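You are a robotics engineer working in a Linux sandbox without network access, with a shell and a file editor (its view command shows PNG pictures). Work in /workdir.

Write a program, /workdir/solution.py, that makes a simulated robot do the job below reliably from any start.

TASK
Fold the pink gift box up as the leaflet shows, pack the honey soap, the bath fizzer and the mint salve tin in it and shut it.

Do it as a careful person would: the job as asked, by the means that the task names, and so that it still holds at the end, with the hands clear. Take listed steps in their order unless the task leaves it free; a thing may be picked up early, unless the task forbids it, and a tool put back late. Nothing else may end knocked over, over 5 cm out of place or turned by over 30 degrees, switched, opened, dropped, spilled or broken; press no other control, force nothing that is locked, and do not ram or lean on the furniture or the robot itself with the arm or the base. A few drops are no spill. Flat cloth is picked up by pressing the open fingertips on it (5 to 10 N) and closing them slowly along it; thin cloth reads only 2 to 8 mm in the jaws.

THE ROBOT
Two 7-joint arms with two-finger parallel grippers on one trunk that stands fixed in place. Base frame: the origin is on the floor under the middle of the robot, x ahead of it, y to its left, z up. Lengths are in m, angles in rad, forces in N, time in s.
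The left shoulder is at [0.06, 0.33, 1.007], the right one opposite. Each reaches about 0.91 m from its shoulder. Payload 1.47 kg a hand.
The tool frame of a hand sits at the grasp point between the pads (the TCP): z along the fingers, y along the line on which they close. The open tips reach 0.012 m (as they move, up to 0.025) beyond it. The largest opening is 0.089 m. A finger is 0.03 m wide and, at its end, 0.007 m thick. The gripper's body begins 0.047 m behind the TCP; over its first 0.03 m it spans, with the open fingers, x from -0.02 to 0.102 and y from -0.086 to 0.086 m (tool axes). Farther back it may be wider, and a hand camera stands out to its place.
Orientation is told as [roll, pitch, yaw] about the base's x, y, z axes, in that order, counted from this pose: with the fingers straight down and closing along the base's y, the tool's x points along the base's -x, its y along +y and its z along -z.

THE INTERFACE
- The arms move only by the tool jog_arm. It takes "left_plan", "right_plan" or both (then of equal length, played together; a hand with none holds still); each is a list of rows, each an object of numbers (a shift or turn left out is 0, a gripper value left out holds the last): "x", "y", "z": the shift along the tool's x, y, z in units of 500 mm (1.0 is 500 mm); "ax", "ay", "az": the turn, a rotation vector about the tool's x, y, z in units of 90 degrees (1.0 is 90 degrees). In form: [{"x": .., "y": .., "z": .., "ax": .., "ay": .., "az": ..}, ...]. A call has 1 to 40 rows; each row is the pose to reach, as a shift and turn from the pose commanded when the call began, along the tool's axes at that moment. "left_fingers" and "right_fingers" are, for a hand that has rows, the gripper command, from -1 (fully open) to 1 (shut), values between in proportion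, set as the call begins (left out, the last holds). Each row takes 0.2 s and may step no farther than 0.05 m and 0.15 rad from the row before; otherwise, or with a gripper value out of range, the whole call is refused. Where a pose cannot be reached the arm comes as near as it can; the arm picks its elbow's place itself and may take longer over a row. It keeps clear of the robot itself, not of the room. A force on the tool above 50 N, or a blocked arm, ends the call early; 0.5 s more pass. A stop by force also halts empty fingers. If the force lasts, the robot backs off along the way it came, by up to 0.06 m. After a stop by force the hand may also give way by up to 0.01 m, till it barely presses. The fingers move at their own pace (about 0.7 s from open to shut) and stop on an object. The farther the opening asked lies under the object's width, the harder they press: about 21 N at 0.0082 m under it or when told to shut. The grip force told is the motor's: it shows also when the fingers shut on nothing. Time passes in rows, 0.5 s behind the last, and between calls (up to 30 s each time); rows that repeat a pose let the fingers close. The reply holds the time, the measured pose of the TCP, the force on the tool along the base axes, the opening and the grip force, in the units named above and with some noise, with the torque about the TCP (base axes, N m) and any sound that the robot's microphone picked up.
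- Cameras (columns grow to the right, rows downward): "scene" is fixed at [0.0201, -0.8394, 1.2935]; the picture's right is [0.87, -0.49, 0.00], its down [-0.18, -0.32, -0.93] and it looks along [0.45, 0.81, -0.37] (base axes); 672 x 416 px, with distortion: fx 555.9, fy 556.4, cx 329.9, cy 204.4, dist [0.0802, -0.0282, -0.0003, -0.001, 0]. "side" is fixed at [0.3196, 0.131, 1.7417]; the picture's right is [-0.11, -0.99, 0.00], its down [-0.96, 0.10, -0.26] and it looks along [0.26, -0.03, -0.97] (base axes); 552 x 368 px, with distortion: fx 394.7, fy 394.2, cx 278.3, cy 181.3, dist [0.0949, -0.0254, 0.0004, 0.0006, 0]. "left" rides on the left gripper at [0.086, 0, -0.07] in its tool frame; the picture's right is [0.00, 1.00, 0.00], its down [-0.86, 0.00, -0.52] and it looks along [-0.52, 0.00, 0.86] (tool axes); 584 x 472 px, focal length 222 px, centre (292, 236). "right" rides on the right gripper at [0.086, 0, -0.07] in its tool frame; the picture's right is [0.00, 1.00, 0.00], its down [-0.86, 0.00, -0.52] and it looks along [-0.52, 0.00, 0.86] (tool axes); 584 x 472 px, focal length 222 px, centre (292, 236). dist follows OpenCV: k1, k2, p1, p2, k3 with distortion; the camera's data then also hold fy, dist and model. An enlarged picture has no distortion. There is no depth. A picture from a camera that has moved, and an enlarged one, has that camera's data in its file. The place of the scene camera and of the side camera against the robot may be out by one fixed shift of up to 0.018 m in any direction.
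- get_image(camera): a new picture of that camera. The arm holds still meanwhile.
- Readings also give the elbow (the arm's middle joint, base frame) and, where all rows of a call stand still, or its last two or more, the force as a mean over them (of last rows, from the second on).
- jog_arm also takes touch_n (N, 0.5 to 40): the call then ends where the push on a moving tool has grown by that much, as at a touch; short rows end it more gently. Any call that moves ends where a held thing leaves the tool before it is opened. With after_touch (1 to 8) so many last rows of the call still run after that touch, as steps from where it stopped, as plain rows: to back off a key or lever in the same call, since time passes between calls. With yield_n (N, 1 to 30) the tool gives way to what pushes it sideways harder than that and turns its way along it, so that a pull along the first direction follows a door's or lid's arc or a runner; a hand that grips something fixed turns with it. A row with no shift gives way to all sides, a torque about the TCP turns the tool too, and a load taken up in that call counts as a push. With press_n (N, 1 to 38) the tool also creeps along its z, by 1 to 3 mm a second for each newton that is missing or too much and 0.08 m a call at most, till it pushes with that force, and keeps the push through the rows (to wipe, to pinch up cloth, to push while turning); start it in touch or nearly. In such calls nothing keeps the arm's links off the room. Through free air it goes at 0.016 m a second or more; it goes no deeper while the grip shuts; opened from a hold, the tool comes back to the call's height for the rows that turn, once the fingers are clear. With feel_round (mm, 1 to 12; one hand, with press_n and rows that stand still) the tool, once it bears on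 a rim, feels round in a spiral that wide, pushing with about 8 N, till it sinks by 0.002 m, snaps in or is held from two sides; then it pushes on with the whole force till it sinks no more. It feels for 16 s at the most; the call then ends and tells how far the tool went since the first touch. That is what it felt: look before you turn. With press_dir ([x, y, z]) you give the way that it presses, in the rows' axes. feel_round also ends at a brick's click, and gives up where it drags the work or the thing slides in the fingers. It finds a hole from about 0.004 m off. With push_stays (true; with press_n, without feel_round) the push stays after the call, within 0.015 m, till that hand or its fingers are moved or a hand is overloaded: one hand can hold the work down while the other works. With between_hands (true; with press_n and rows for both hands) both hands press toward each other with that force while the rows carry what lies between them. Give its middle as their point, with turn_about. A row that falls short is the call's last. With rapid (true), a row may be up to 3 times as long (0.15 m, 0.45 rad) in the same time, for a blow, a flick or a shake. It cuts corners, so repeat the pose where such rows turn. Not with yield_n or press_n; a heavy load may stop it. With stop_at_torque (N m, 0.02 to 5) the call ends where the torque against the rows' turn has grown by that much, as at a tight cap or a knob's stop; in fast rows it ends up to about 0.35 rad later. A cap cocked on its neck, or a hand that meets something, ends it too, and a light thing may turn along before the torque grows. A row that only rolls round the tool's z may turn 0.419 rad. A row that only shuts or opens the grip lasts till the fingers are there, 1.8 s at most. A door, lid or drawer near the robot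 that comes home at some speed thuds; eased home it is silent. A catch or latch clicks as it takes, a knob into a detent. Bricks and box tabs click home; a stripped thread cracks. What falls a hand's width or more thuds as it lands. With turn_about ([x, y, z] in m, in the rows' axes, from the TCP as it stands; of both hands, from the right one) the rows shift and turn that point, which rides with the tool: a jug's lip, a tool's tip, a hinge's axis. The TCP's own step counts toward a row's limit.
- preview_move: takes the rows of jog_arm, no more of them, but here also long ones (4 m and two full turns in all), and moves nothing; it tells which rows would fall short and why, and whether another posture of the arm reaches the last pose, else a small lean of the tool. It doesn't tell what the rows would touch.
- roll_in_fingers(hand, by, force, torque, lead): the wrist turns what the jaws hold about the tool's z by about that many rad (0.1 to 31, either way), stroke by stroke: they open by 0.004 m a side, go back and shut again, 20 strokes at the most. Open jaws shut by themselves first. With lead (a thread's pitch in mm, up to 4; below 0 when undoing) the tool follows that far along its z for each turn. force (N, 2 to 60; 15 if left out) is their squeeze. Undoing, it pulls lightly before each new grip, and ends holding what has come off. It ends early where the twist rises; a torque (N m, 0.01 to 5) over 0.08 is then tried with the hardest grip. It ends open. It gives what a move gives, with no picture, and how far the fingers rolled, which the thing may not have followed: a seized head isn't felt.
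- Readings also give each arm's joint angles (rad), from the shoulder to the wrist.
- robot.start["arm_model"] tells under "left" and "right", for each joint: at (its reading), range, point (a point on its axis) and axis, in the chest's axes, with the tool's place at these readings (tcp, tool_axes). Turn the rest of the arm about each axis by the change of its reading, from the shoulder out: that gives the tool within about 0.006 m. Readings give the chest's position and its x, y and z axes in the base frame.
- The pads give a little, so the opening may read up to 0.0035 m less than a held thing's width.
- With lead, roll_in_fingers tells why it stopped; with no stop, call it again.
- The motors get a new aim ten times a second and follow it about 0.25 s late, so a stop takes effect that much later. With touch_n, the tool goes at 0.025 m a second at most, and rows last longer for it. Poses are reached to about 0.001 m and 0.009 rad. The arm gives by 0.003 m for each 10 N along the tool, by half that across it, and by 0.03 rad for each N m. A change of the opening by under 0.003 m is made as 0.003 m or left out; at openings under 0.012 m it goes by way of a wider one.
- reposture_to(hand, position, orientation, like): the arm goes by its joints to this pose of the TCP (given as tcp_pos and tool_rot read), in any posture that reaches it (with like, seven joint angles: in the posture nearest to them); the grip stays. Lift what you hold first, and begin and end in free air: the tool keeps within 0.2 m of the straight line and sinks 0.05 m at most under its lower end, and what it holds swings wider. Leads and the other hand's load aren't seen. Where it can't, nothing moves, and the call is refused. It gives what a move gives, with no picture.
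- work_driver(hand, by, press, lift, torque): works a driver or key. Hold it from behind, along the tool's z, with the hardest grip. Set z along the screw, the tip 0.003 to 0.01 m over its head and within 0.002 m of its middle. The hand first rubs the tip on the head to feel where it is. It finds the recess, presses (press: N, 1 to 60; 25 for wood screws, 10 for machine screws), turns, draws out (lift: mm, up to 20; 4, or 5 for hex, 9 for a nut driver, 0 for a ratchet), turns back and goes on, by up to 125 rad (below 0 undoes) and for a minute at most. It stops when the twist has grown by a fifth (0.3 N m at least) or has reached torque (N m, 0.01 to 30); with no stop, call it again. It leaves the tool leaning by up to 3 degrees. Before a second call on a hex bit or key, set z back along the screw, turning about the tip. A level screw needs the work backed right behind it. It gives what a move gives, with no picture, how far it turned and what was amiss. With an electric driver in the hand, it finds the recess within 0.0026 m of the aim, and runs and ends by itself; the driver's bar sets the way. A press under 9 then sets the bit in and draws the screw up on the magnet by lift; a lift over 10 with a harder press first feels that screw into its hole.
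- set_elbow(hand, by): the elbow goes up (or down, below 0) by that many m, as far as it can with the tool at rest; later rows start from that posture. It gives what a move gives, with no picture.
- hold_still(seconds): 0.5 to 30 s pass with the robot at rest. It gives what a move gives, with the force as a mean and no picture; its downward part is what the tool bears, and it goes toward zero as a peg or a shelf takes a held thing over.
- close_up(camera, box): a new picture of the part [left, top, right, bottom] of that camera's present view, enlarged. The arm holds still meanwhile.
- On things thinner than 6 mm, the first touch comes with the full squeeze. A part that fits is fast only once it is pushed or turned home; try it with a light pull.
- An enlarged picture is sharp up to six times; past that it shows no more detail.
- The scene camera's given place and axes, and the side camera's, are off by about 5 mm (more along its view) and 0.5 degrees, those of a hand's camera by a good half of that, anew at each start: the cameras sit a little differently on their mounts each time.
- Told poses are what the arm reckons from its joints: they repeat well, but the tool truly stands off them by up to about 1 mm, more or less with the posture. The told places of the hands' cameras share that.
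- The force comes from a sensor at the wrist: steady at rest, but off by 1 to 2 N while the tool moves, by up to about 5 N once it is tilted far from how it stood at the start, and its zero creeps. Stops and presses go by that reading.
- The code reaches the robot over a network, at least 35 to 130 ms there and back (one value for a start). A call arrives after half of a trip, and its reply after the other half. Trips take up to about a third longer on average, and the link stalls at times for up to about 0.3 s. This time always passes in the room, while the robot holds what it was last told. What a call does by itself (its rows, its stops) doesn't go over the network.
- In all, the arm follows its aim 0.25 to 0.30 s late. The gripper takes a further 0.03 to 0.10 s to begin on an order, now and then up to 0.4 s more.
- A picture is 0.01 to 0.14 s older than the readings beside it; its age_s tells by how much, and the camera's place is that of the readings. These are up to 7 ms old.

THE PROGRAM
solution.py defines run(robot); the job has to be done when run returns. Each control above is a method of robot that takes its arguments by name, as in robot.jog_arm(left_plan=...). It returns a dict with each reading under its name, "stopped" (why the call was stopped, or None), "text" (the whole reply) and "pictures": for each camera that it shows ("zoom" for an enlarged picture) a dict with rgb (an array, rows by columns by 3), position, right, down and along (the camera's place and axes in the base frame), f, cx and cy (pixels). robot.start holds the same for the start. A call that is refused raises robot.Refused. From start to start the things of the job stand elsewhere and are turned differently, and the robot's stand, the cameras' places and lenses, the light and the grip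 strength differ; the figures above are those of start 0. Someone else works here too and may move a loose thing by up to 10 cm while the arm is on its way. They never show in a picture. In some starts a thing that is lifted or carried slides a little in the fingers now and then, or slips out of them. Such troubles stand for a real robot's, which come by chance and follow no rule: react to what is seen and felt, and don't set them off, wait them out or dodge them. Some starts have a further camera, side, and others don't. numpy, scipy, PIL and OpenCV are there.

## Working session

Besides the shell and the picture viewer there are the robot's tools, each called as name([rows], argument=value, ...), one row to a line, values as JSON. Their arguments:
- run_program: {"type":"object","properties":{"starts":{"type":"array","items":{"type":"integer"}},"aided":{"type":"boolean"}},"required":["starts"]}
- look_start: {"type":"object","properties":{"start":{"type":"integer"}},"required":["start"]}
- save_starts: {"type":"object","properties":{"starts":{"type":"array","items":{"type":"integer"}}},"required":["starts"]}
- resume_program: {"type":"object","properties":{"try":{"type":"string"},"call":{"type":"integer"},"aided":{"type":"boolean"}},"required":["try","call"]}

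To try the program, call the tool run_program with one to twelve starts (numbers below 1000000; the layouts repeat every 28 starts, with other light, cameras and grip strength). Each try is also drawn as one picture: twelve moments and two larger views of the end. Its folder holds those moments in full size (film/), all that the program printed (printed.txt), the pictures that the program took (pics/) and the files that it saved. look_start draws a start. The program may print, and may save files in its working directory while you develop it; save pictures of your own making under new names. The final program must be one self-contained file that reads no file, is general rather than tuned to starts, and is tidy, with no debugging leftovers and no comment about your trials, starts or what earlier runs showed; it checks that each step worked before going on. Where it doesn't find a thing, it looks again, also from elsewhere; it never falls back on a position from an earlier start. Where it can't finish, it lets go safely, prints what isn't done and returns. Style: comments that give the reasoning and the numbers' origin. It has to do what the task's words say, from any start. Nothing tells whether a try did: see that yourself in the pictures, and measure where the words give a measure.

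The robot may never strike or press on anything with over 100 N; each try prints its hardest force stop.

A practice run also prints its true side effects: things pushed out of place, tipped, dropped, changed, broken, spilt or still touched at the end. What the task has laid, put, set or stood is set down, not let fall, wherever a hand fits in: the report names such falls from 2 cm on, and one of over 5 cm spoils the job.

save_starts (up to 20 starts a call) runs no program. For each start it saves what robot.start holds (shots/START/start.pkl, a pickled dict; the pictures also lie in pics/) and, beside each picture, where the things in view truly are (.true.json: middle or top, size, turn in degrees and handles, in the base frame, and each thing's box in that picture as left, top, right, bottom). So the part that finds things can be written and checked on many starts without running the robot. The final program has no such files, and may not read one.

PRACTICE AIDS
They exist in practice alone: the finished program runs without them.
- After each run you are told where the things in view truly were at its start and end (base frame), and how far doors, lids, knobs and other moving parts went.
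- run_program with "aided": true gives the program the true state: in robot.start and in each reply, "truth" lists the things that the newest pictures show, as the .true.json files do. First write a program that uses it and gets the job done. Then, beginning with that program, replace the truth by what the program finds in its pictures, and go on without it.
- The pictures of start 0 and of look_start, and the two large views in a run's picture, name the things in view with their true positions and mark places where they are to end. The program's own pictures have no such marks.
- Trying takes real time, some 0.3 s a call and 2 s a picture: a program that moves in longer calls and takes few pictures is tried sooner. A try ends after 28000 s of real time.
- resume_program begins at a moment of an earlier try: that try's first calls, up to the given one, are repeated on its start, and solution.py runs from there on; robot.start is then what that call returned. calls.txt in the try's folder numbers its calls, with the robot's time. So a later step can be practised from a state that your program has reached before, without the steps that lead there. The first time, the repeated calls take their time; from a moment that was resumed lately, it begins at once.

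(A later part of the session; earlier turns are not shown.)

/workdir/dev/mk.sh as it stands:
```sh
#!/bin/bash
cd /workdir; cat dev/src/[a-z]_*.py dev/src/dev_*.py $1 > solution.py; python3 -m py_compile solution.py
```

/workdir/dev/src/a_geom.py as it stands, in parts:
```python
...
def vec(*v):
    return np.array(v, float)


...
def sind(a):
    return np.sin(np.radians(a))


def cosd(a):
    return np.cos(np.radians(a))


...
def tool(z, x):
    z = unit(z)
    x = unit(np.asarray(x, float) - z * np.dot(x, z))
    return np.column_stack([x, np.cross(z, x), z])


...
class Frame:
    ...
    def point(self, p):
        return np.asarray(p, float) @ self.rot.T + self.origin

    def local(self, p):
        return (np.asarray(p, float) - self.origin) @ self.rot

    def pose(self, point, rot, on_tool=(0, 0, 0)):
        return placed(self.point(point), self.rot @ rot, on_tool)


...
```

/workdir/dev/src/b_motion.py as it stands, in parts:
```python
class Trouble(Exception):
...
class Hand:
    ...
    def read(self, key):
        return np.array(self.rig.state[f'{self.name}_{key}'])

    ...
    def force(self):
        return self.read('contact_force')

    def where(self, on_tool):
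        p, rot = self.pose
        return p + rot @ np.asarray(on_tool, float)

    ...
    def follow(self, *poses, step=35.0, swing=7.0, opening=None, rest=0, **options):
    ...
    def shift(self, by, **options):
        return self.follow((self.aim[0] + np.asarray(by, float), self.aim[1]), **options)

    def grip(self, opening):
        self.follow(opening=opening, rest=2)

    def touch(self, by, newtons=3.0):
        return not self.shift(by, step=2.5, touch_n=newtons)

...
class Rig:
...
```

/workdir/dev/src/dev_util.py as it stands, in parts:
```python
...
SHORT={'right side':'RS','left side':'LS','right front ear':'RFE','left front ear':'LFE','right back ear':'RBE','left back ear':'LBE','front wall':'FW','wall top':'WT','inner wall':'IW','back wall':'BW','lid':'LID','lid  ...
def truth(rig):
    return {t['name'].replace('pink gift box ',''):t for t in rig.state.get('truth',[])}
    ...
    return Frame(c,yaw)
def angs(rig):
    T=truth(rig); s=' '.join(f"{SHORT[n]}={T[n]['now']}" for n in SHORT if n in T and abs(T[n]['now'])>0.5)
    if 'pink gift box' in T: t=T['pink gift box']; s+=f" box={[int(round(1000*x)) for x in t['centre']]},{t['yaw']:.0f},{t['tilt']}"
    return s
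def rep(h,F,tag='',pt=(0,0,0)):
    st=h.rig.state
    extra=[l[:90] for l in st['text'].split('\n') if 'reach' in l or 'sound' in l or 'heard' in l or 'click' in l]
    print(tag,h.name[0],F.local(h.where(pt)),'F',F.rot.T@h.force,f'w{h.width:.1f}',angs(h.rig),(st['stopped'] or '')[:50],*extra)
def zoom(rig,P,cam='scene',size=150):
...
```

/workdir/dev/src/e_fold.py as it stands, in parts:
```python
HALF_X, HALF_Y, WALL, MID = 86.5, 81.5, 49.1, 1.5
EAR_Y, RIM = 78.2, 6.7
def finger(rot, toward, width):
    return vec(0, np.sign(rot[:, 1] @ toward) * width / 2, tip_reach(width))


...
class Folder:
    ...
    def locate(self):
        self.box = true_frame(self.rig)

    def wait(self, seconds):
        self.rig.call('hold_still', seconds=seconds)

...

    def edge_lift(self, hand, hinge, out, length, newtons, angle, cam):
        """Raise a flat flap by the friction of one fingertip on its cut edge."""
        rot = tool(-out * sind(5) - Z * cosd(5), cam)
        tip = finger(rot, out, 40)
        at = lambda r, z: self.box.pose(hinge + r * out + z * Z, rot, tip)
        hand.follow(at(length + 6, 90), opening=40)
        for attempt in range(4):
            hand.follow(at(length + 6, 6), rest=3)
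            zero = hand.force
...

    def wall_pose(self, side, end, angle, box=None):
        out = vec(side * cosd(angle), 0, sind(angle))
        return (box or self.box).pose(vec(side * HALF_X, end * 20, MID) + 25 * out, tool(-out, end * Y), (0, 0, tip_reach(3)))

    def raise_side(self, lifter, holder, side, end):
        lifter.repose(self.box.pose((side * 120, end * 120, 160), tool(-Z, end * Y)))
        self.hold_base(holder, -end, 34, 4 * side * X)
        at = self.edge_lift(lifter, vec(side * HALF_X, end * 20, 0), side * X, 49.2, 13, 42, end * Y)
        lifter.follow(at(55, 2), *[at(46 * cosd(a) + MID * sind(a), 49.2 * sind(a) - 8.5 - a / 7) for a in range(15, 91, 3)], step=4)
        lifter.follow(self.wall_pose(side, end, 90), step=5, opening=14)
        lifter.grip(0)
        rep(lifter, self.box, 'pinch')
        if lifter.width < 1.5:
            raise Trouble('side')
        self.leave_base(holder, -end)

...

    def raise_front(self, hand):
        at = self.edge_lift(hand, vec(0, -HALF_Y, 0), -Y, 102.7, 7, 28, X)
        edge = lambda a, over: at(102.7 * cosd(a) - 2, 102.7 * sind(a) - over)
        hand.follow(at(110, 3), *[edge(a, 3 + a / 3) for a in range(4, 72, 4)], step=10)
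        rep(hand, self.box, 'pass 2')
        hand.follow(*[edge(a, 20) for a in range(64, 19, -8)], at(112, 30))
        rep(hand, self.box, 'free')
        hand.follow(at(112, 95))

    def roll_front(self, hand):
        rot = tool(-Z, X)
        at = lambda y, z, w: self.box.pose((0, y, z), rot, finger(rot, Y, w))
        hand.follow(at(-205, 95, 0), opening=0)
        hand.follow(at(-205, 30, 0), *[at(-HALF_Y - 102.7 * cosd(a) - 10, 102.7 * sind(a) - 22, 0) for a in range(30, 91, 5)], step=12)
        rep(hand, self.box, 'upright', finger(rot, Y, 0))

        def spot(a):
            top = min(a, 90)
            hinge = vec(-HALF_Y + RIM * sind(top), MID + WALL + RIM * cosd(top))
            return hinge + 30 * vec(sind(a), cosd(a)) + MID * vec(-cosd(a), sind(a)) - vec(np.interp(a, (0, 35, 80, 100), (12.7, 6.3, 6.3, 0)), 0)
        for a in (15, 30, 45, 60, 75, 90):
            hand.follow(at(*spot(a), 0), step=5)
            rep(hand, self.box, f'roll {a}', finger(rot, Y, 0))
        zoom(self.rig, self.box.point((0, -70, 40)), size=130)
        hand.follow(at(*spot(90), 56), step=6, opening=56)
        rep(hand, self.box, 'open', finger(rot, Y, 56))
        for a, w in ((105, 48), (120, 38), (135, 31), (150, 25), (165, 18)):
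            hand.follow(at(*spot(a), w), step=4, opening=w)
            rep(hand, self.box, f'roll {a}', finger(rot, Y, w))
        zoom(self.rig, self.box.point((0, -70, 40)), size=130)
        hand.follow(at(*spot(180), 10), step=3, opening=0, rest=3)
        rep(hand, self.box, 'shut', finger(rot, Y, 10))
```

View /workdir/dev/leaf.png

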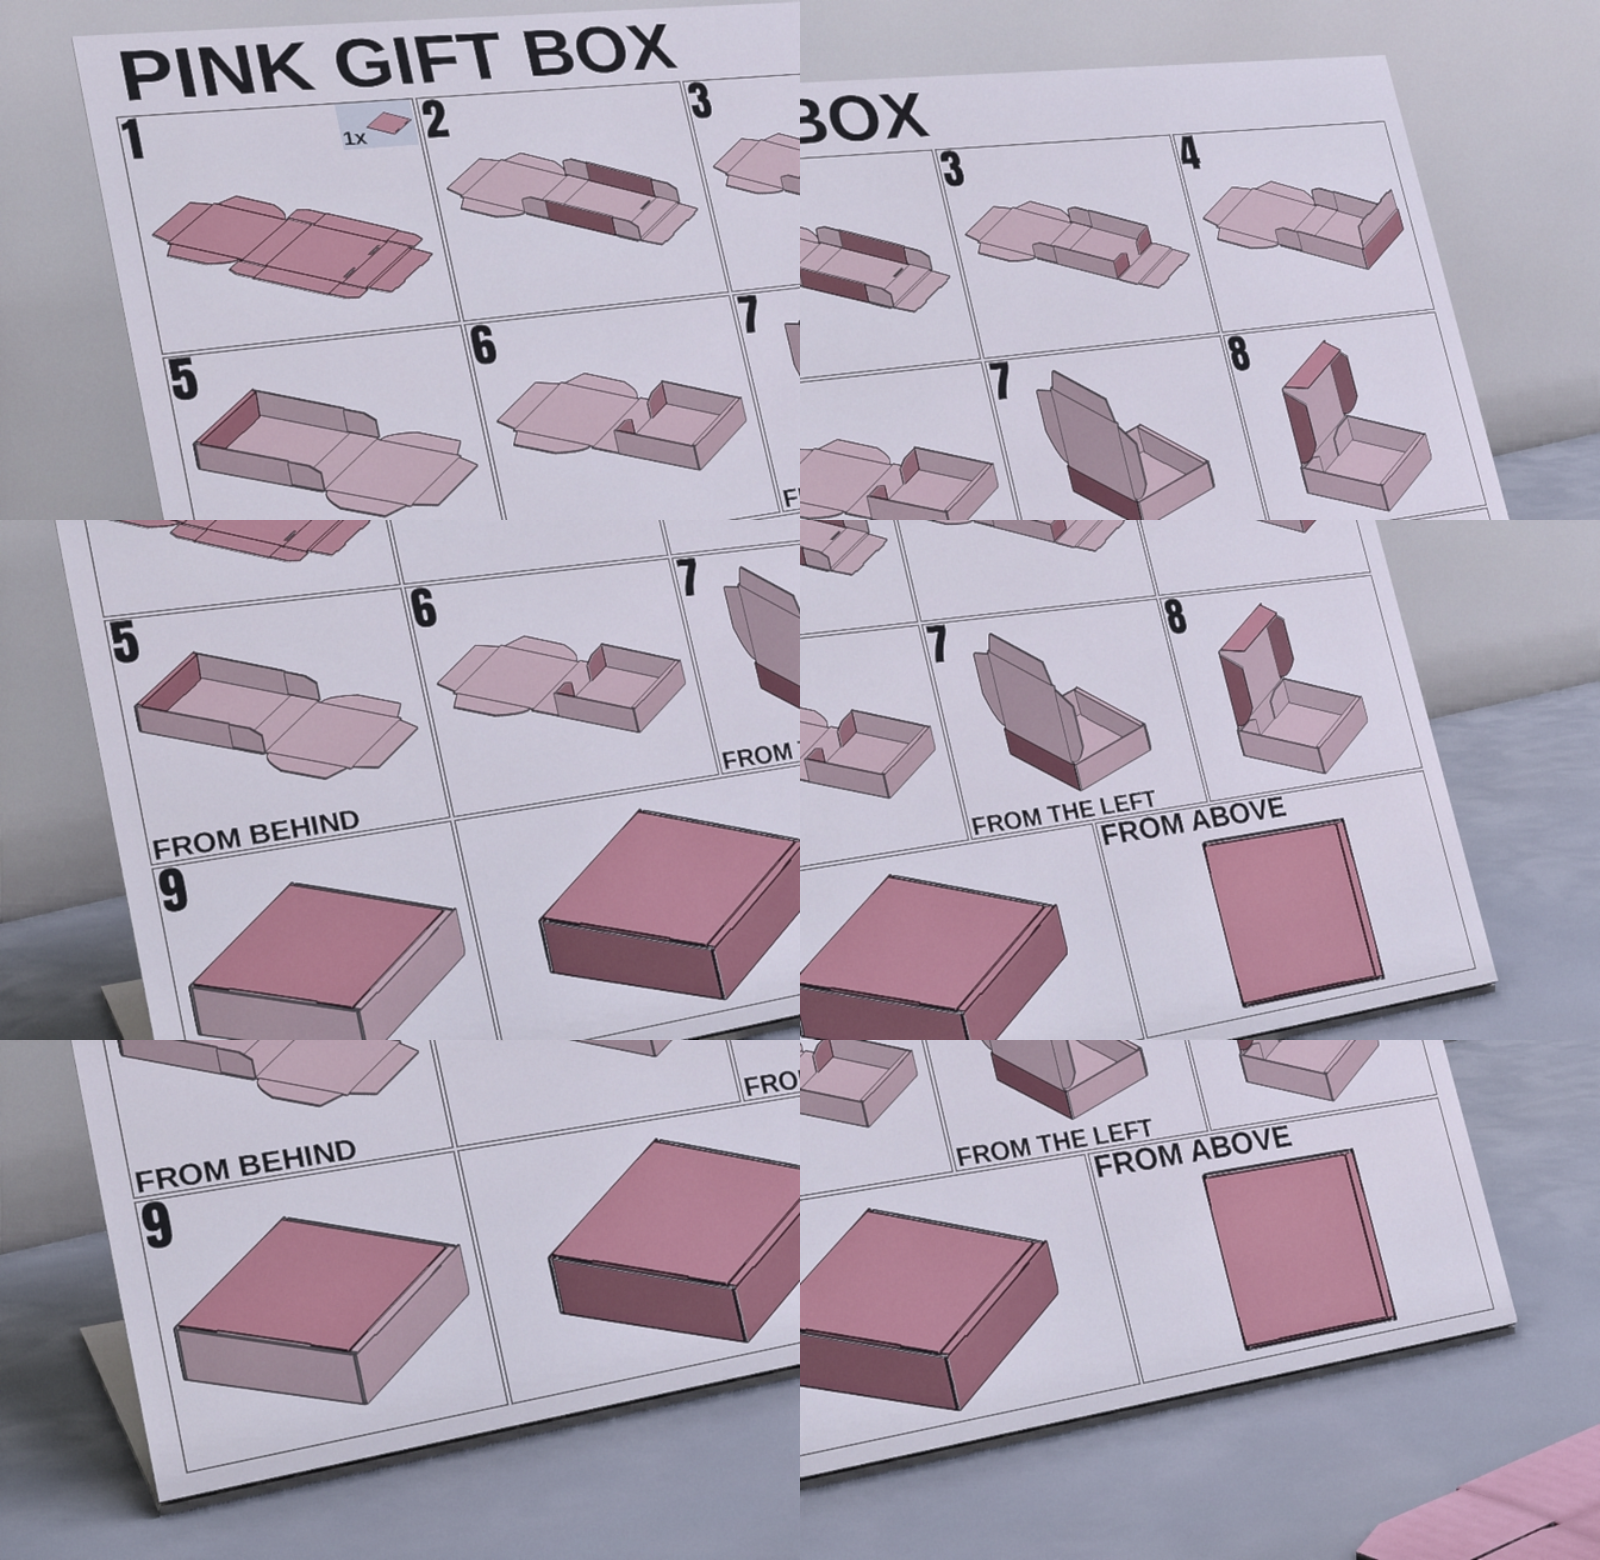

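```bash
cd /workdir && python3 - <<'E'
import re
s=open('dev/src/e_fold.py').read()
a=s.index('    def edge_lift'); b=s.index('    def wall_pose')
s=s[:a]+'''    def edge_lift(self, hand, hinge, out, length, newtons, rise, cam):
        """Raise a flat flap by the friction of one fingertip on its cut edge; ends holding it up."""
        rot = tool(-out * sind(5) - Z * cosd(5), cam)
        tip = finger(rot, out, 40)
        at = lambda r, z: self.box.pose(hinge + r * out + z * Z, rot, tip)
        hand.follow(at(length + 6, 90), opening=40)
        for attempt in range(4):
            hand.follow(at(length + 6, 6), rest=3)
            zero = hand.force
            push = lambda: (hand.force - zero) @ self.box.rot @ out
            height = lambda: self.box.local(hand.where(tip))[2]
            hand.touch(-9 * Z)
            reach, level = length - newtons / 2, height() - 0.5
            for _ in range(4):
                hand.follow(at(reach, level), step=3, rest=2)
                if push() > newtons - 1:
                    break
                reach -= (newtons - push()) / 1.8
            rep(hand, self.box, 'in', tip)
            while push() > 0.3 * newtons and height() < rise:
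                level += 3.3
                reach -= 3.3 * np.tan(np.arcsin((height() + 1.5) / length)) + np.clip((newtons - push()) / 2.5, -1.5, 1.5)
                hand.follow(at(reach, level), step=1.2, rest=1)
            if push() > 0.3 * newtons:
                return at
            hand.follow(at(length + 6, height() + 3), step=4)
            rep(hand, self.box, 'slipped', tip)
            self.locate()
        raise Trouble('no lift')

'''+s[b:]
s=s.replace('''49.2, 13, 42, end * Y)
''','''49.2, 13, 33, end * Y)
        self.wait(3)
        lifter.follow(at(36, 33.5), at(55, 20), step=4)
        self.locate()
''')
a=s.index('    def raise_front')
s=s[:a]+'''    def raise_front(self, hand):
        at = self.edge_lift(hand, vec(0, -HALF_Y, 0), -Y, 102.7, 7, 45, X)
        arc = lambda a: at(*(np.interp(a, (30, 50, 90), (93, 90, 80)) * vec(cosd(a), sind(a))))
        for a in (40, 50, 60, 70, 80, 92):
            hand.follow(arc(a), step=3)
            rep(hand, self.box, f'arc {a}')
        self.wait(5)
        hand.follow(at(40, 78), at(85, 62), at(110, 62), at(110, 110), step=12)
        rep(hand, self.box, 'free')

    def roll_front(self, hand):
        rot = tool(-Z, X)
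        at = lambda y, z, w=56: self.box.pose((0, y, z), rot, finger(rot, Y, w))
        hand.follow(at(-205, 110), opening=56)
        hand.follow(at(-205, 45), *[at(-HALF_Y - 102.7 * cosd(a) - 13, 102.7 * sind(a) - 22) for a in range(40, 91, 5)], step=12)
        rep(hand, self.box, 'upright', finger(rot, Y, 56))

        def spot(a):
            top = min(a, 90)
            hinge = vec(-HALF_Y + RIM * sind(top), MID + WALL + RIM * cosd(top))
            return hinge + 30 * vec(sind(a), cosd(a)) + MID * vec(-cosd(a), sind(a)) - vec(np.interp(a, (0, 35, 80, 100), (12.7, 6.3, 6.3, 0)), 0)
        for a in (15, 30, 45, 60, 75, 90):
            hand.follow(at(*spot(a)), step=4)
            rep(hand, self.box, f'roll {a}', finger(rot, Y, 56))
        zoom(self.rig, self.box.point((0, -70, 40)), size=130)
        for a, w in ((105, 45), (120, 36), (135, 30), (150, 24), (165, 17)):
            hand.follow(at(*spot(a), w), step=4, opening=w)
            rep(hand, self.box, f'roll {a}', finger(rot, Y, w))
        zoom(self.rig, self.box.point((0, -70, 40)), size=130)
        hand.follow(at(*spot(180), 10), step=3, opening=0, rest=3)
        rep(hand, self.box, 'shut', finger(rot, Y, 10))
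'''
open('dev/src/e_fold.py','w').write(s)
u=open('dev/src/dev_util.py').read()
u=u.replace('''def angs(rig):
    T=truth(rig); s=' '.join(f"{SHORT[n]}={T[n]['now']}" for n in SHORT if n in T and abs(T[n]['now'])>0.5)''','''SEEN={}
def angs(rig):
    T=truth(rig); ch=[n for n in SHORT if n in T and abs(T[n]['now']-SEEN.get(n,0))>0.9]
    for n in ch: SEEN[n]=T[n]['now']
    s=' '.join(f"{SHORT[n]}={T[n]['now']:.0f}" for n in ch)''')
u=u.replace('''    if 'pink gift box' in T: t=T['pink gift box']; s+=f" box={[int(round(1000*x)) for x in t['centre']]},{t['yaw']:.0f},{t['tilt']}"''','''    if 'pink gift box' in T:
        t=T['pink gift box']; b=f" box={[int(round(1000*x)) for x in t['centre']]},{t['yaw']:.0f},{t['tilt']}"
        if b!=SEEN.get('box'): s+=b; SEEN['box']=b''')
u=u.replace('''print(tag,h.name[0],F.local(h.where(pt)),'F',F.rot.T@h.force,f'w{h.width:.1f}',''','''print(tag,h.name[0],','.join(f'{v:.0f}' for v in F.local(h.where(pt))),'F'+','.join(f'{v:.0f}' for v in F.rot.T@h.force),f'w{h.width:.1f}',''')
open('dev/src/dev_util.py','w').write(u)
E
cat > dev/e9.py <<'E'
def run(robot):
    rig=Rig(robot); L,R=rig.left,rig.right; J=Folder(rig)
    J.raise_front(R)
    J.roll_front(R)
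    R.grip(40); rep(R,J.box,'open'); zoom(rig,J.box.point((0,-70,40)),size=130)
E
dev/mk.sh dev/e9.py
```

```text
(no output)
```

resume_program(try="026_start8", call=96, aided=true)

```text
start 8: the program ran to its end; ended at 300 s after 46 calls; force stops 0; side effects: gift box is still touched; picture: runs/027_start8/film.png
truly, at the start (base frame, m): pink gift box middle [0.537, 0.123, 0.741], turned 12.0 degrees; honey soap middle [0.546, -0.166, 0.75], turned -160.0 degrees; pink gift box inside top [0.537, 0.124, 0.743], turned 12.0 degrees; bath fizzer middle [0.775, -0.144, 0.75], turned -23.0 degrees; mint salve tin middle [0.762, -0.037, 0.749], turned -95.0 degrees; pink gift box left side middle [0.428, 0.1, 0.741], turned to 0.0 degrees (shut 90.0, open 0.0); pink gift box left back ear middle [0.407, 0.203, 0.741], turned to 0.0 degrees (shut 90.0, open 0.0); pink gift box left front ear middle [0.45, -0.005, 0.741], turned to -0.0 degrees (shut 90.0, open 0.0); pink gift box back wall middle [0.515, 0.227, 0.741], turned to -0.0 degrees (shut 90.0, open 0.0); pink gift box left lid wing middle [0.395, 0.308, 0.741], turned to 0.0 degrees (shut 90.0, open 0.0); pink gift box inner wall middle [0.57, -0.036, 0.741], turned to 0.0 degrees (shut 90.0, open 0.0); pink gift box wall top middle [0.564, -0.009, 0.741], turned to -0.0 degrees (shut 90.0, open 0.0); pink gift box front wall middle [0.559, 0.019, 0.741], turned to -0.0 degrees (shut 90.0, open 0.0); pink gift box lid middle [0.495, 0.325, 0.741], turned to 0.0 degrees (shut 90.0, open 0.0); pink gift box right side middle [0.646, 0.145, 0.741], turned to 0.0 degrees (shut 90.0, open 0.0); pink gift box right back ear middle [0.624, 0.249, 0.741], turned to 0.0 degrees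 (shut 90.0, open 0.0)
truly, at the end (base frame, m): pink gift box middle [0.502, 0.153, 0.741], turned -1.0 degrees; honey soap middle [0.546, -0.166, 0.75], turned -160.0 degrees; pink gift box inside top [0.502, 0.155, 0.743], turned -1.0 degrees; bath fizzer middle [0.775, -0.144, 0.75], turned -23.0 degrees; mint salve tin middle [0.762, -0.037, 0.749], turned -95.0 degrees; pink gift box front wall middle [0.5, 0.047, 0.742], turned to 0.0 degrees (shut 90.0, open 0.0); pink gift box back wall middle [0.503, 0.259, 0.742], turned to 0.0 degrees (shut 90.0, open 0.0); pink gift box left front ear middle [0.439, 0.071, 0.771], turned to 80.5 degrees (shut 90.0, open 0.0); pink gift box right front ear middle [0.563, 0.069, 0.77], turned to 79.7 degrees (shut 90.0, open 0.0); pink gift box wall top middle [0.5, 0.019, 0.742], turned to 7.1 degrees (shut 90.0, open 0.0); pink gift box inner wall middle [0.5, -0.008, 0.745], turned to -1.5 degrees (shut 90.0, open 0.0); pink gift box left back ear middle [0.412, 0.26, 0.766], turned to -0.8 degrees (shut 90.0, open 0.0); pink gift box left side middle [0.411, 0.154, 0.766], turned to 80.3 degrees (shut 90.0, open 0.0); pink gift box right back ear middle [0.594, 0.258, 0.766], turned to -1.3 degrees (shut 90.0, open 0.0); pink gift box right side middle [0.592, 0.152, 0.766], turned to 80.8 degrees (shut 90.0, open 0.0); pink gift box lid middle [0.504, 0.36, 0.742], turned to -0.0 degrees (shut 90.0, open 0.0)
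truly, parts that move: pink gift box left side turns from 90 (shut) to 0 (open) degrees: 0 at the start, 0 to 134.9 on the way, 80.3 at the end; pink gift box left back ear turns from 90 (shut) to 0 (open) degrees: 0 at the start, -0.9 to 0 on the way, -0.8 at the end; pink gift box left front ear turns from 90 (shut) to 0 (open) degrees: -0 at the start, -0.8 to 135.8 on the way, 80.5 at the end; pink gift box back wall turns from 90 (shut) to 0 (open) degrees: -0 at the start, -0.1 to -0 on the way, 0 at the end; pink gift box left lid wing turns from 90 (shut) to 0 (open) degrees: 0 at the start, 0 to 0 on the way, 0 at the end; pink gift box inner wall turns from 90 (shut) to 0 (open) degrees: 0 at the start, -1.5 to 11.6 on the way, -1.5 at the end; pink gift box wall top turns from 90 (shut) to 0 (open) degrees: -0 at the start, -0 to 12.8 on the way, 7.1 at the end; pink gift box front wall turns from 90 (shut) to 0 (open) degrees: -0 at the start, -0 to 14.5 on the way, 0 at the end
in r 1,-183,1 F-1,-7,3 w41.1 RS=81 LS=80 RFE=80 LFE=81 RBE=-1 box=[501, 151, 741],0,0 
arc 40 r -0,-133,84 F-0,-1,0 w40.0 WT=7 IW=-2 box=[501, 153, 741],-1,0 
arc 50 r -0,-121,94 F0,-1,-0 w40.0  
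arc 60 r 0,-107,101 F0,-0,-0 w40.0  
arc 70 r 1,-93,105 F0,-1,-0 w40.0  
arc 80 r 0,-78,106 F-0,-1,0 w40.0  
arc 92 r 0,-61,106 F0,-0,-0 w40.0  
free r -0,-174,135 F-0,-0,-0 w40.0  
upright r 1,-94,80 F-0,-0,0 w55.9  box=[502, 153, 741],-1,0 
roll 15 r 0,-83,86 F-0,-0,-0 w55.9  
roll 30 r 0,-72,83 F0,-0,0 w55.9  
roll 45 r 1,-62,77 F-0,-0,0 w55.9  
roll 60 r 0,-57,69 F-0,-1,-1 w55.9  
roll 75 r 0,-52,61 F-0,-1,-0 w55.9  
roll 90 r 1,-47,52 F0,-0,-0 w55.9  
roll 105 r 1,-45,44 F0,-0,-1 w44.7  
roll 120 r 1,-48,37 F-0,-1,-0 w35.9  
roll 135 r 0,-52,30 F0,-0,-0 w29.9  
roll 150 r 0,-58,25 F-0,-0,0 w23.9  
roll 165 r 1,-65,22 F-0,-1,0 w16.9  
shut r 0,-73,20 F-0,-0,0 w0.0  
open r 1,-78,46 F-0,-1,0 w40.0
```

```bash
cd /workdir && cut -c1-60 runs/027_start8/calls.txt | sed -n 1,200p | tail -50 | tr '\n' ';'
```

```text
93 227.9 s jog_arm;94 229.1 s jog_arm;95 229.2 s close_up;96 230.4 s reposture_to;97 231.4 s jog_arm;98 233.2 s jog_arm;99 234.6 s jog_arm;100 236.4 s jog_arm;101 237.6 s jog_arm;102 239.0 s jog_arm;103 240.4 s jog_arm;104 241.8 s jog_arm;105 243.2 s jog_arm;106 244.6 s jog_arm;107 246.0 s jog_arm;108 247.4 s jog_arm;109 248.8 s jog_arm;110 250.2 s jog_arm;111 251.8 s jog_arm;112 253.4 s jog_arm;113 255.0 s jog_arm;114 256.6 s jog_arm;115 258.2 s jog_arm;116 260.0 s jog_arm;117 261.8 s jog_arm;118 263.6 s jog_arm;119 265.4 s jog_arm;120 267.0 s jog_arm;121 268.8 s jog_arm;122 274.3 s hold_still;123 277.9 s jog_arm;124 278.9 s jog_arm;125 283.3 s jog_arm;126 284.7 s jog_arm;127 286.1 s jog_arm;128 287.3 s jog_arm;129 288.5 s jog_arm;130 289.7 s jog_arm;131 290.9 s jog_arm;132 291.0 s get_image;133 291.1 s close_up;134 292.3 s jog_arm;135 293.3 s jog_arm;136 294.3 s jog_arm;137 295.3 s jog_arm;138 296.4 s jog_arm;139 296.6 s close_up;140 298.2 s jog_arm;141 299.6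 s jog_arm;142 299.6 s close_up;
```

```bash
cd /workdir && cat > dev/e9.py <<'E'
def run(robot):
    rig=Rig(robot); L,R=rig.left,rig.right; J=Folder(rig)
    rot=tool(Y*sind(5)-Z*cosd(5),X); tip=finger(rot,-Y,40)
    at=lambda r,z: J.box.pose(vec(0,-HALF_Y-r,z),rot,tip)
    R.opening=40
    rep(R,J.box,'start',tip)
    p=J.box.local(R.where(tip)); r,z=-HALF_Y-p[1]-4,p[2]+2
    for i in range(22):
        a=np.arctan2(z,r); push=R.force@J.box.rot@-Y
        c=np.clip((6-push)/2.5,-1,1)
        r,z=r-3*np.sin(a)-c*np.cos(a),z+3*np.cos(a)-c*np.sin(a)
        R.follow(at(r,z),step=1.2,rest=1)
        rep(R,J.box,f'{r:.0f},{z:.0f}',tip)
        if i==2: zoom(rig,J.box.point((0,-160,45)),size=45)
        if R.force@J.box.rot@-Y<1.5: break
E
dev/mk.sh dev/e9.py
```

```text
(no output)
```

resume_program(try="027_start8", call=115, aided=true)

```text
start 8: the program ran to its end; ended at 266 s after 7 calls; force stops 0; side effects: gift box is still touched; picture: runs/028_start8/film.png
truly, at the start (base frame, m): pink gift box middle [0.537, 0.123, 0.741], turned 12.0 degrees; honey soap middle [0.546, -0.166, 0.75], turned -160.0 degrees; pink gift box inside top [0.537, 0.124, 0.743], turned 12.0 degrees; bath fizzer middle [0.775, -0.144, 0.75], turned -23.0 degrees; mint salve tin middle [0.762, -0.037, 0.749], turned -95.0 degrees; pink gift box left side middle [0.428, 0.1, 0.741], turned to 0.0 degrees (shut 90.0, open 0.0); pink gift box left back ear middle [0.407, 0.203, 0.741], turned to 0.0 degrees (shut 90.0, open 0.0); pink gift box left front ear middle [0.45, -0.005, 0.741], turned to -0.0 degrees (shut 90.0, open 0.0); pink gift box back wall middle [0.515, 0.227, 0.741], turned to -0.0 degrees (shut 90.0, open 0.0); pink gift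 box left lid wing middle [0.395, 0.308, 0.741], turned to 0.0 degrees (shut 90.0, open 0.0); pink gift box inner wall middle [0.57, -0.036, 0.741], turned to 0.0 degrees (shut 90.0, open 0.0); pink gift box wall top middle [0.564, -0.009, 0.741], turned to -0.0 degrees (shut 90.0, open 0.0); pink gift box front wall middle [0.559, 0.019, 0.741], turned to -0.0 degrees (shut 90.0, open 0.0); pink gift box lid middle [0.495, 0.325, 0.741], turned to 0.0 degrees (shut 90.0, open 0.0); pink gift box right side middle [0.646, 0.145, 0.741], turned to 0.0 degrees (shut 90.0, open 0.0); pink gift box right back ear middle [0.624, 0.249, 0.741], turned to 0.0 degrees (shut 90.0, open 0.0)
truly, at the end (base frame, m): pink gift box middle [0.501, 0.154, 0.741], turned -1.0 degrees; honey soap middle [0.546, -0.166, 0.75], turned -160.0 degrees; pink gift box inside top [0.501, 0.155, 0.743], turned -1.0 degrees; bath fizzer middle [0.775, -0.144, 0.75], turned -23.0 degrees; mint salve tin middle [0.762, -0.037, 0.749], turned -95.0 degrees; pink gift box back wall middle [0.502, 0.26, 0.741], turned to 0.0 degrees (shut 90.0, open 0.0); pink gift box wall top middle [0.5, 0.019, 0.745], turned to 3.7 degrees (shut 90.0, open 0.0); pink gift box inner wall middle [0.5, -0.008, 0.747], turned to -1.3 degrees (shut 90.0, open 0.0); pink gift box front wall middle [0.5, 0.047, 0.743], turned to 3.2 degrees (shut 90.0, open 0.0); pink gift box left front ear middle [0.438, 0.071, 0.771], turned to 80.6 degrees (shut 90.0, open 0.0); pink gift box right front ear middle [0.562, 0.07, 0.77], turned to 79.7 degrees (shut 90.0, open 0.0); pink gift box left back ear middle [0.411, 0.26, 0.766], turned to -0.8 degrees (shut 90.0, open 0.0); pink gift box left side middle [0.411, 0.154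, 0.766], turned to 80.3 degrees (shut 90.0, open 0.0); pink gift box right back ear middle [0.593, 0.258, 0.766], turned to -1.3 degrees (shut 90.0, open 0.0); pink gift box right side middle [0.592, 0.153, 0.766], turned to 80.8 degrees (shut 90.0, open 0.0); pink gift box lid middle [0.503, 0.361, 0.741], turned to -0.0 degrees (shut 90.0, open 0.0)
truly, parts that move: pink gift box left side turns from 90 (shut) to 0 (open) degrees: 0 at the start, 0 to 80.3 on the way, 80.3 at the end; pink gift box left back ear turns from 90 (shut) to 0 (open) degrees: 0 at the start, -0.8 to 0 on the way, -0.8 at the end; pink gift box left front ear turns from 90 (shut) to 0 (open) degrees: -0 at the start, -0 to 80.6 on the way, 80.6 at the end; pink gift box back wall turns from 90 (shut) to 0 (open) degrees: -0 at the start, -0 to -0 on the way, 0 at the end; pink gift box left lid wing turns from 90 (shut) to 0 (open) degrees: 0 at the start, 0 to 0 on the way, 0 at the end; pink gift box inner wall turns from 90 (shut) to 0 (open) degrees: 0 at the start, -1.3 to 13.9 on the way, -1.3 at the end; pink gift box wall top turns from 90 (shut) to 0 (open) degrees: -0 at the start, -0 to 18.8 on the way, 3.7 at the end; pink gift box front wall turns from 90 (shut) to 0 (open) degrees: -0 at the start, -0 to 18.8 on the way, 3.2 at the end
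start r 1,-170,46 F0,-7,1 w41.1 RS=81 LS=80 RFE=80 LFE=81 RBE=-1 FW=14 WT=13 IW=12 box=[501, 153, 741],-1,0 
83,51 r 1,-166,51 F1,-7,2 w41.1 FW=16 WT=15 IW=14 
82,54 r 1,-164,54 F1,-6,1 w40.8 WT=18 
80,56 r 1,-162,57 F1,-6,1 w40.8 FW=18 
79,59 r 1,-159,59 F0,-5,1 w40.8 WT=19 box=[501, 154, 741],-1,0 
76,61 r -1,-154,62 F0,-1,0 w40.0 FW=3 WT=4 IW=-1
```

```bash
cd /workdir && python3 - <<'E'
s=open('dev/src/e_fold.py').read()
a=s.index('    def raise_front'); b=s.index('    def roll_front')
s=s[:a]+'''    def raise_front(self, hand):
        at = self.edge_lift(hand, vec(0, -130.6, 0), -Y, 53.6, 13, 38, X)
        rep(hand, self.box, 'lifted')
        self.wait(3)
        hand.follow(at(46, 38), at(60, 22), step=4)
        rep(hand, self.box, 'set')
        self.locate()
        arc = lambda a: at(np.interp(a, (8, 30), (98, 95)) * cosd(a) - WALL, 98 * sind(a) - 11 - a / 7)
        hand.follow(at(60, 2))
        for a in range(8, 90, 12):
            hand.follow(*[arc(a + b) for b in (0, 4, 8, 12)], step=4)
            rep(hand, self.box, f'arc {a + 12}')
        self.wait(5)
        hand.follow(at(-10, 74), at(36, 62), at(60, 62), at(60, 110), step=12)
        rep(hand, self.box, 'free')

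'''+s[b:]
s=s.replace('''                hand.follow(at(reach, level), step=1.2, rest=1)
''','''                hand.follow(at(reach, level), step=1.2, rest=1)
                if length > 50: rep(hand, self.box, f'{reach:.0f}', tip)
''')
open('dev/src/e_fold.py','w').write(s)
E
cat > dev/e9.py <<'E'
def run(robot):
    rig=Rig(robot); L,R=rig.left,rig.right; J=Folder(rig)
    J.raise_front(R)
    J.roll_front(R)
    R.grip(40); rep(R,J.box,'open'); zoom(rig,J.box.point((0,-70,40)),size=130)
E
dev/mk.sh dev/e9.py
```

```text
(no output)
```

resume_program(try="026_start8", call=96, aided=true)

```text
start 8: the program ran to its end; ended at 310 s after 49 calls; force stops 1, the hardest at 53 N; side effects: gift box is still touched; gift box inner is still touched; picture: runs/029_start8/film.png
truly, at the start (base frame, m): pink gift box middle [0.537, 0.123, 0.741], turned 12.0 degrees; honey soap middle [0.546, -0.166, 0.75], turned -160.0 degrees; pink gift box inside top [0.537, 0.124, 0.743], turned 12.0 degrees; bath fizzer middle [0.775, -0.144, 0.75], turned -23.0 degrees; mint salve tin middle [0.762, -0.037, 0.749], turned -95.0 degrees; pink gift box left side middle [0.428, 0.1, 0.741], turned to 0.0 degrees (shut 90.0, open 0.0); pink gift box left back ear middle [0.407, 0.203, 0.741], turned to 0.0 degrees (shut 90.0, open 0.0); pink gift box left front ear middle [0.45, -0.005, 0.741], turned to -0.0 degrees (shut 90.0, open 0.0); pink gift box back wall middle [0.515, 0.227, 0.741], turned to -0.0 degrees (shut 90.0, open 0.0); pink gift box left lid wing middle [0.395, 0.308, 0.741], turned to 0.0 degrees (shut 90.0, open 0.0); pink gift box inner wall middle [0.57, -0.036, 0.741], turned to 0.0 degrees (shut 90.0, open 0.0); pink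 gift box wall top middle [0.564, -0.009, 0.741], turned to -0.0 degrees (shut 90.0, open 0.0); pink gift box front wall middle [0.559, 0.019, 0.741], turned to -0.0 degrees (shut 90.0, open 0.0); pink gift box lid middle [0.495, 0.325, 0.741], turned to 0.0 degrees (shut 90.0, open 0.0); pink gift box right side middle [0.646, 0.145, 0.741], turned to 0.0 degrees (shut 90.0, open 0.0); pink gift box right back ear middle [0.624, 0.249, 0.741], turned to 0.0 degrees (shut 90.0, open 0.0)
truly, at the end (base frame, m): pink gift box middle [0.502, 0.155, 0.741], turned 0.0 degrees; honey soap middle [0.546, -0.166, 0.75], turned -160.0 degrees; pink gift box inside top [0.502, 0.156, 0.743], turned 0.0 degrees; bath fizzer middle [0.775, -0.144, 0.75], turned -23.0 degrees; mint salve tin middle [0.762, -0.037, 0.749], turned -95.0 degrees; pink gift box inner wall middle [0.502, 0.104, 0.795], turned to 20.8 degrees (shut 90.0, open 0.0); pink gift box wall top middle [0.502, 0.077, 0.792], turned to 64.2 degrees (shut 90.0, open 0.0); pink gift box back wall middle [0.503, 0.261, 0.741], turned to 0.0 degrees (shut 90.0, open 0.0); pink gift box front wall middle [0.502, 0.073, 0.766], turned to 91.0 degrees (shut 90.0, open 0.0); pink gift box right front ear middle [0.562, 0.08, 0.769], turned to 99.0 degrees (shut 90.0, open 0.0); pink gift box left front ear middle [0.442, 0.081, 0.769], turned to 99.2 degrees (shut 90.0, open 0.0); pink gift box left back ear middle [0.414, 0.261, 0.766], turned to -0.8 degrees (shut 90.0, open 0.0); pink gift box left side middle [0.414, 0.155, 0.766], turned to 84.7 degrees (shut 90.0, open 0.0); pink gift box right back ear middle [0.593, 0.26, 0.766], turned to -1.3 degrees (shut 90.0, open 0.0); pink gift box right side middle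 [0.591, 0.154, 0.766], turned to 84.7 degrees (shut 90.0, open 0.0); pink gift box lid middle [0.504, 0.362, 0.741], turned to -0.0 degrees (shut 90.0, open 0.0)
truly, parts that move: pink gift box left side turns from 90 (shut) to 0 (open) degrees: 0 at the start, 0 to 85.6 on the way, 84.7 at the end; pink gift box left back ear turns from 90 (shut) to 0 (open) degrees: 0 at the start, -0.8 to 0 on the way, -0.8 at the end; pink gift box left front ear turns from 90 (shut) to 0 (open) degrees: -0 at the start, -0 to 114.1 on the way, 99.2 at the end; pink gift box back wall turns from 90 (shut) to 0 (open) degrees: -0 at the start, -0 to -0 on the way, 0 at the end; pink gift box left lid wing turns from 90 (shut) to 0 (open) degrees: 0 at the start, 0 to 0 on the way, 0 at the end; pink gift box inner wall turns from 90 (shut) to 0 (open) degrees: 0 at the start, 0 to 26.7 on the way, 20.8 at the end; pink gift box wall top turns from 90 (shut) to 0 (open) degrees: -0 at the start, -0 to 75.4 on the way, 64.2 at the end; pink gift box front wall turns from 90 (shut) to 0 (open) degrees: -0 at the start, -0 to 92.1 on the way, 91 at the end
in r 1,-182,1 F-1,-12,4 w42.1 RS=81 LS=80 RFE=80 LFE=81 RBE=-1 box=[501, 152, 741],0,0 
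42 r 1,-182,2 F0,-12,-0 w42.1  
41 r 2,-181,5 F-1,-13,-0 w42.1 WT=2 IW=2 box=[501, 153, 741],0,0 
41 r 2,-180,8 F1,-13,1 w42.1 WT=4 IW=3 
40 r 2,-179,12 F0,-13,1 w42.1 WT=5 IW=5 
39 r 1,-178,15 F0,-12,1 w42.1 FW=1 WT=7 IW=7 
38 r 2,-177,19 F-0,-13,2 w42.4 WT=9 IW=9 box=[501, 154, 741],0,0 
36 r 1,-175,23 F-0,-12,2 w42.4 WT=11 IW=11 
34 r 2,-173,26 F-0,-13,3 w42.1 WT=14 IW=13 
32 r 2,-171,30 F-1,-13,4 w42.1 WT=18 IW=15 
29 r 2,-167,34 F-0,-12,4 w42.1 FW=-0 WT=22 IW=18 box=[502, 155, 741],0,0 
26 r 2,-163,38 F-1,-11,6 w42.1 WT=25 IW=23 
lifted r 2,-144,64 F-1,-11,6 w42.1  
set r 0,-172,47 F0,-0,-0 w40.0 WT=10 IW=9 
arc 20 r 0,-157,44 F-1,-6,1 w40.8 FW=1 WT=17 IW=16 
arc 32 r 0,-147,61 F-0,-5,2 w40.8 FW=6 WT=24 IW=22 
arc 44 r 0,-134,75 F-0,-4,1 w40.8 FW=14 WT=30 IW=24 
arc 56 r 0,-119,87 F-0,-4,0 w40.3 FW=22 WT=36 
arc 68 r 0,-101,95 F-0,-4,1 w40.3 FW=32 WT=45 
arc 80 r 0,-81,100 F0,-3,2 w40.3 FW=44 WT=52 
arc 92 r 0,-60,100 F2,-2,2 w40.3 RS=80 RFE=82 LFE=82 FW=59 WT=56 IW=23 
free r -0,-172,136 F-0,-0,0 w40.0 RFE=80 LFE=81 FW=26 WT=27 IW=9 
upright r -1,-94,81 F-0,-2,0 w55.6 RS=78 LS=78 RFE=82 LFE=82 FW=63 WT=45 IW=15 
roll 15 r 0,-83,87 F0,-2,0 w55.6 FW=66 
roll 30 r 0,-71,83 F0,-2,1 w55.6 LS=78 RFE=84 LFE=84 FW=71 WT=48 IW=17 box=[502, 154, 741],0,0 
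roll 45 r 0,-62,78 F0,-2,2 w55.9 RS=77 RFE=85 LFE=85 FW=75 WT=53 IW=18 
roll 60 r 0,-55,73 F-0,-1,4 w56.4 RFE=88 LFE=88 FW=77 WT=55 IW=21 
roll 75 r 0,-49,66 F-0,1,6 w57.7 RS=79 LS=79 RFE=87 LFE=86 FW=74 WT=58 IW=26 
roll 90 r 0,-44,57 F0,1,5 w58.5 FW=73 WT=60 
roll 105 r 1,-41,55 F-3,-1,15 w46.8 RS=81 LS=81 RFE=100 LFE=100 FW=80 WT=69 IW=20 
roll 120 r 1,-44,51 F-7,-6,22 w39.3 RS=84 LS=84 RFE=113 LFE=113 FW=92 IW=16 
roll 135 r 1,-48,52 F-10,-8,32 w33.5 WT=70 IW=14 
roll 150 r 1,-51,53 F-13,-9,41 w27.3 WT=72 IW=12 
roll 165 r 1,-55,54 F-12,-6,45 w17.9 RS=86 LS=86 WT=75 IW=10 
shut r 1,-58,55 F-1,-1,4 w0.8 RFE=104 LFE=105 FW=89 WT=71 IW=18 box=[502, 155, 741],0,0 stopped in row 1 (right hand): the force on the to
open r 1,-63,81 F1,-1,2 w40.0 RFE=99 LFE=99 FW=91 WT=64 IW=21
```

```bash
cd /workdir && python3 - <<'E'
s=open('dev/src/e_fold.py').read()
a=s.index('    def roll_front')
s=s[:a]+'''    def astride(self, inner, lean, width):
        rot = tool(Y * sind(lean) - Z * cosd(lean), X)
        return self.box.pose((0, *inner), rot, finger(rot, Y, width))

    def roll_front(self, hand):
        hand.follow(self.astride((-175, 110), 45, 41), opening=41)
        hand.follow(*[self.astride(p, 45, 41) for p in ((-175, 52), (-143, 55), (-114, 72), (-85, 78), (-68, 76))], step=8)
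        rep(hand, self.box, 'upright')
        for inner, z in (((-58, 72), 40), ((-52, 66), 38), ((-48, 60), 36), ((-46, 55), 35), ((-45, 50), 34), ((-46, 43), 32), ((-48, 37), 30), ((-53, 30), 27), ((-58, 26), 26), ((-65, 22), 22)):
            span = vec(*inner) - (-82.5, z)
            width = np.linalg.norm(span)
            hand.follow(self.astride(inner, np.degrees(np.arctan2(span[1], span[0])), width), step=3, swing=4, opening=width)
            rep(hand, self.box, f'roll {inner}')
            if inner[1] in (60, 37): zoom(self.rig, self.box.point((0, -70, 40)), size=110)
            if abs(hand.force[2]) > 25: raise Trouble('jam')
        hand.follow(self.astride((-73, 20), 0, 10), step=3, opening=0, rest=3)
        rep(hand, self.box, 'shut')
'''
open('dev/src/e_fold.py','w').write(s)
E
cat > dev/e9.py <<'E'
def run(robot):
    rig=Rig(robot); L,R=rig.left,rig.right; J=Folder(rig)
    try: J.roll_front(R)
    except Trouble as e: print(e)
    R.grip(40); rep(R,J.box,'open'); R.shift(80*Z); rep(R,J.box,'up'); zoom(rig,J.box.point((0,-70,40)),size=110)
E
dev/mk.sh dev/e9.py; grep -n hold_still runs/029_start8/calls.txt
```

```text
26:26 49.3 s hold_still
37:37 83.0 s hold_still
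62:62 125.1 s hold_still
71:71 157.3 s hold_still
83:83 192.9 s hold_still
91:91 222.4 s hold_still
115:115 260.3 s hold_still
125:125 284.3 s hold_still
```

resume_program(try="029_start8", call=126, aided=true)

```text
start 8: the program ran to its end; ended at 309 s after 16 calls; force stops 0; side effects: gift box is still touched; picture: runs/030_start8/film.png
truly, at the start (base frame, m): pink gift box middle [0.537, 0.123, 0.741], turned 12.0 degrees; honey soap middle [0.546, -0.166, 0.75], turned -160.0 degrees; pink gift box inside top [0.537, 0.124, 0.743], turned 12.0 degrees; bath fizzer middle [0.775, -0.144, 0.75], turned -23.0 degrees; mint salve tin middle [0.762, -0.037, 0.749], turned -95.0 degrees; pink gift box left side middle [0.428, 0.1, 0.741], turned to 0.0 degrees (shut 90.0, open 0.0); pink gift box left back ear middle [0.407, 0.203, 0.741], turned to 0.0 degrees (shut 90.0, open 0.0); pink gift box left front ear middle [0.45, -0.005, 0.741], turned to -0.0 degrees (shut 90.0, open 0.0); pink gift box back wall middle [0.515, 0.227, 0.741], turned to -0.0 degrees (shut 90.0, open 0.0); pink gift box left lid wing middle [0.395, 0.308, 0.741], turned to 0.0 degrees (shut 90.0, open 0.0); pink gift box inner wall middle [0.57, -0.036, 0.741], turned to 0.0 degrees (shut 90.0, open 0.0); pink gift box wall top middle [0.564, -0.009, 0.741], turned to -0.0 degrees (shut 90.0, open 0.0); pink gift box front wall middle [0.559, 0.019, 0.741], turned to -0.0 degrees (shut 90.0, open 0.0); pink gift box lid middle [0.495, 0.325, 0.741], turned to 0.0 degrees (shut 90.0, open 0.0); pink gift box right side middle [0.646, 0.145, 0.741], turned to 0.0 degrees (shut 90.0, open 0.0); pink gift box right back ear middle [0.624, 0.249,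 0.741], turned to 0.0 degrees (shut 90.0, open 0.0)
truly, at the end (base frame, m): pink gift box middle [0.502, 0.154, 0.741], turned 0.0 degrees; honey soap middle [0.546, -0.166, 0.75], turned -160.0 degrees; pink gift box inside top [0.502, 0.156, 0.743], turned 0.0 degrees; bath fizzer middle [0.775, -0.144, 0.75], turned -23.0 degrees; mint salve tin middle [0.762, -0.037, 0.749], turned -95.0 degrees; pink gift box back wall middle [0.503, 0.261, 0.741], turned to 0.0 degrees (shut 90.0, open 0.0); pink gift box inner wall middle [0.502, 0.056, 0.806], turned to 43.8 degrees (shut 90.0, open 0.0); pink gift box wall top middle [0.501, 0.042, 0.784], turned to 31.2 degrees (shut 90.0, open 0.0); pink gift box left back ear middle [0.412, 0.261, 0.766], turned to -0.8 degrees (shut 90.0, open 0.0); pink gift box left side middle [0.412, 0.155, 0.766], turned to 80.3 degrees (shut 90.0, open 0.0); pink gift box right back ear middle [0.594, 0.259, 0.766], turned to -1.3 degrees (shut 90.0, open 0.0); pink gift box right side middle [0.593, 0.154, 0.766], turned to 80.8 degrees (shut 90.0, open 0.0); pink gift box front wall middle [0.502, 0.058, 0.761], turned to 51.9 degrees (shut 90.0, open 0.0); pink gift box left front ear middle [0.44, 0.072, 0.771], turned to 80.6 degrees (shut 90.0, open 0.0); pink gift box right front ear middle [0.564, 0.071, 0.77], turned to 80.3 degrees (shut 90.0, open 0.0); pink gift box lid middle [0.504, 0.362, 0.742], turned to -0.0 degrees (shut 90.0, open 0.0)
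truly, parts that move: pink gift box left side turns from 90 (shut) to 0 (open) degrees: 0 at the start, 0 to 82.7 on the way, 80.3 at the end; pink gift box left back ear turns from 90 (shut) to 0 (open) degrees: 0 at the start, -0.8 to 0 on the way, -0.8 at the end; pink gift box left front ear turns from 90 (shut) to 0 (open) degrees: -0 at the start, -0 to 104.4 on the way, 80.6 at the end; pink gift box back wall turns from 90 (shut) to 0 (open) degrees: -0 at the start, -0 to -0 on the way, 0 at the end; pink gift box left lid wing turns from 90 (shut) to 0 (open) degrees: 0 at the start, 0 to 0 on the way, 0 at the end; pink gift box inner wall turns from 90 (shut) to 0 (open) degrees: 0 at the start, 0 to 90.8 on the way, 43.8 at the end; pink gift box wall top turns from 90 (shut) to 0 (open) degrees: -0 at the start, -0 to 57.4 on the way, 31.2 at the end; pink gift box front wall turns from 90 (shut) to 0 (open) degrees: -0 at the start, -0 to 92.6 on the way, 51.9 at the end
upright r 1,-99,78 F0,-3,0 w40.0 RS=77 LS=78 RFE=87 LFE=87 RBE=-1 FW=79 WT=44 IW=15 box=[502, 154, 741],0,0 
roll (-58, 72) r 1,-90,72 F-2,-4,3 w40.3 RFE=96 LFE=96 FW=89 WT=38 
roll (-52, 66) r 1,-83,71 F-0,-3,3 w40.3 RS=79 LS=79 RFE=102 LFE=102 FW=92 WT=47 IW=18 
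roll (-48, 60) r 1,-78,71 F-2,-4,7 w40.8 RS=80 LS=80 RFE=104 LFE=104 WT=48 IW=24 
roll (-46, 55) r 1,-75,72 F-4,-5,11 w41.1 IW=29 
roll (-45, 50) r 1,-72,72 F-4,-4,12 w42.1 RS=81 WT=45 IW=38 
roll (-46, 43) r 1,-70,71 F-6,-6,16 w40.8 LS=81 RFE=103 LFE=103 WT=38 IW=54 
roll (-48, 37) r 1,-69,70 F-8,-8,21 w38.7 RS=82 RFE=101 LFE=100 WT=29 IW=71 box=[502, 155, 741],0,0 
roll (-53, 30) r 1,-68,70 F-8,-9,26 w35.6 LS=83 RFE=97 LFE=97 WT=18 IW=91 
jam
open r 1,-71,70 F-1,-1,2 w40.3 RFE=90 LFE=90 FW=88 WT=42 IW=66 
up r 0,-71,132 F-0,-0,-1 w40.3 RS=81 LS=80 RFE=80 LFE=81 FW=52 WT=31 IW=44 box=[502, 154, 741],0,0
```

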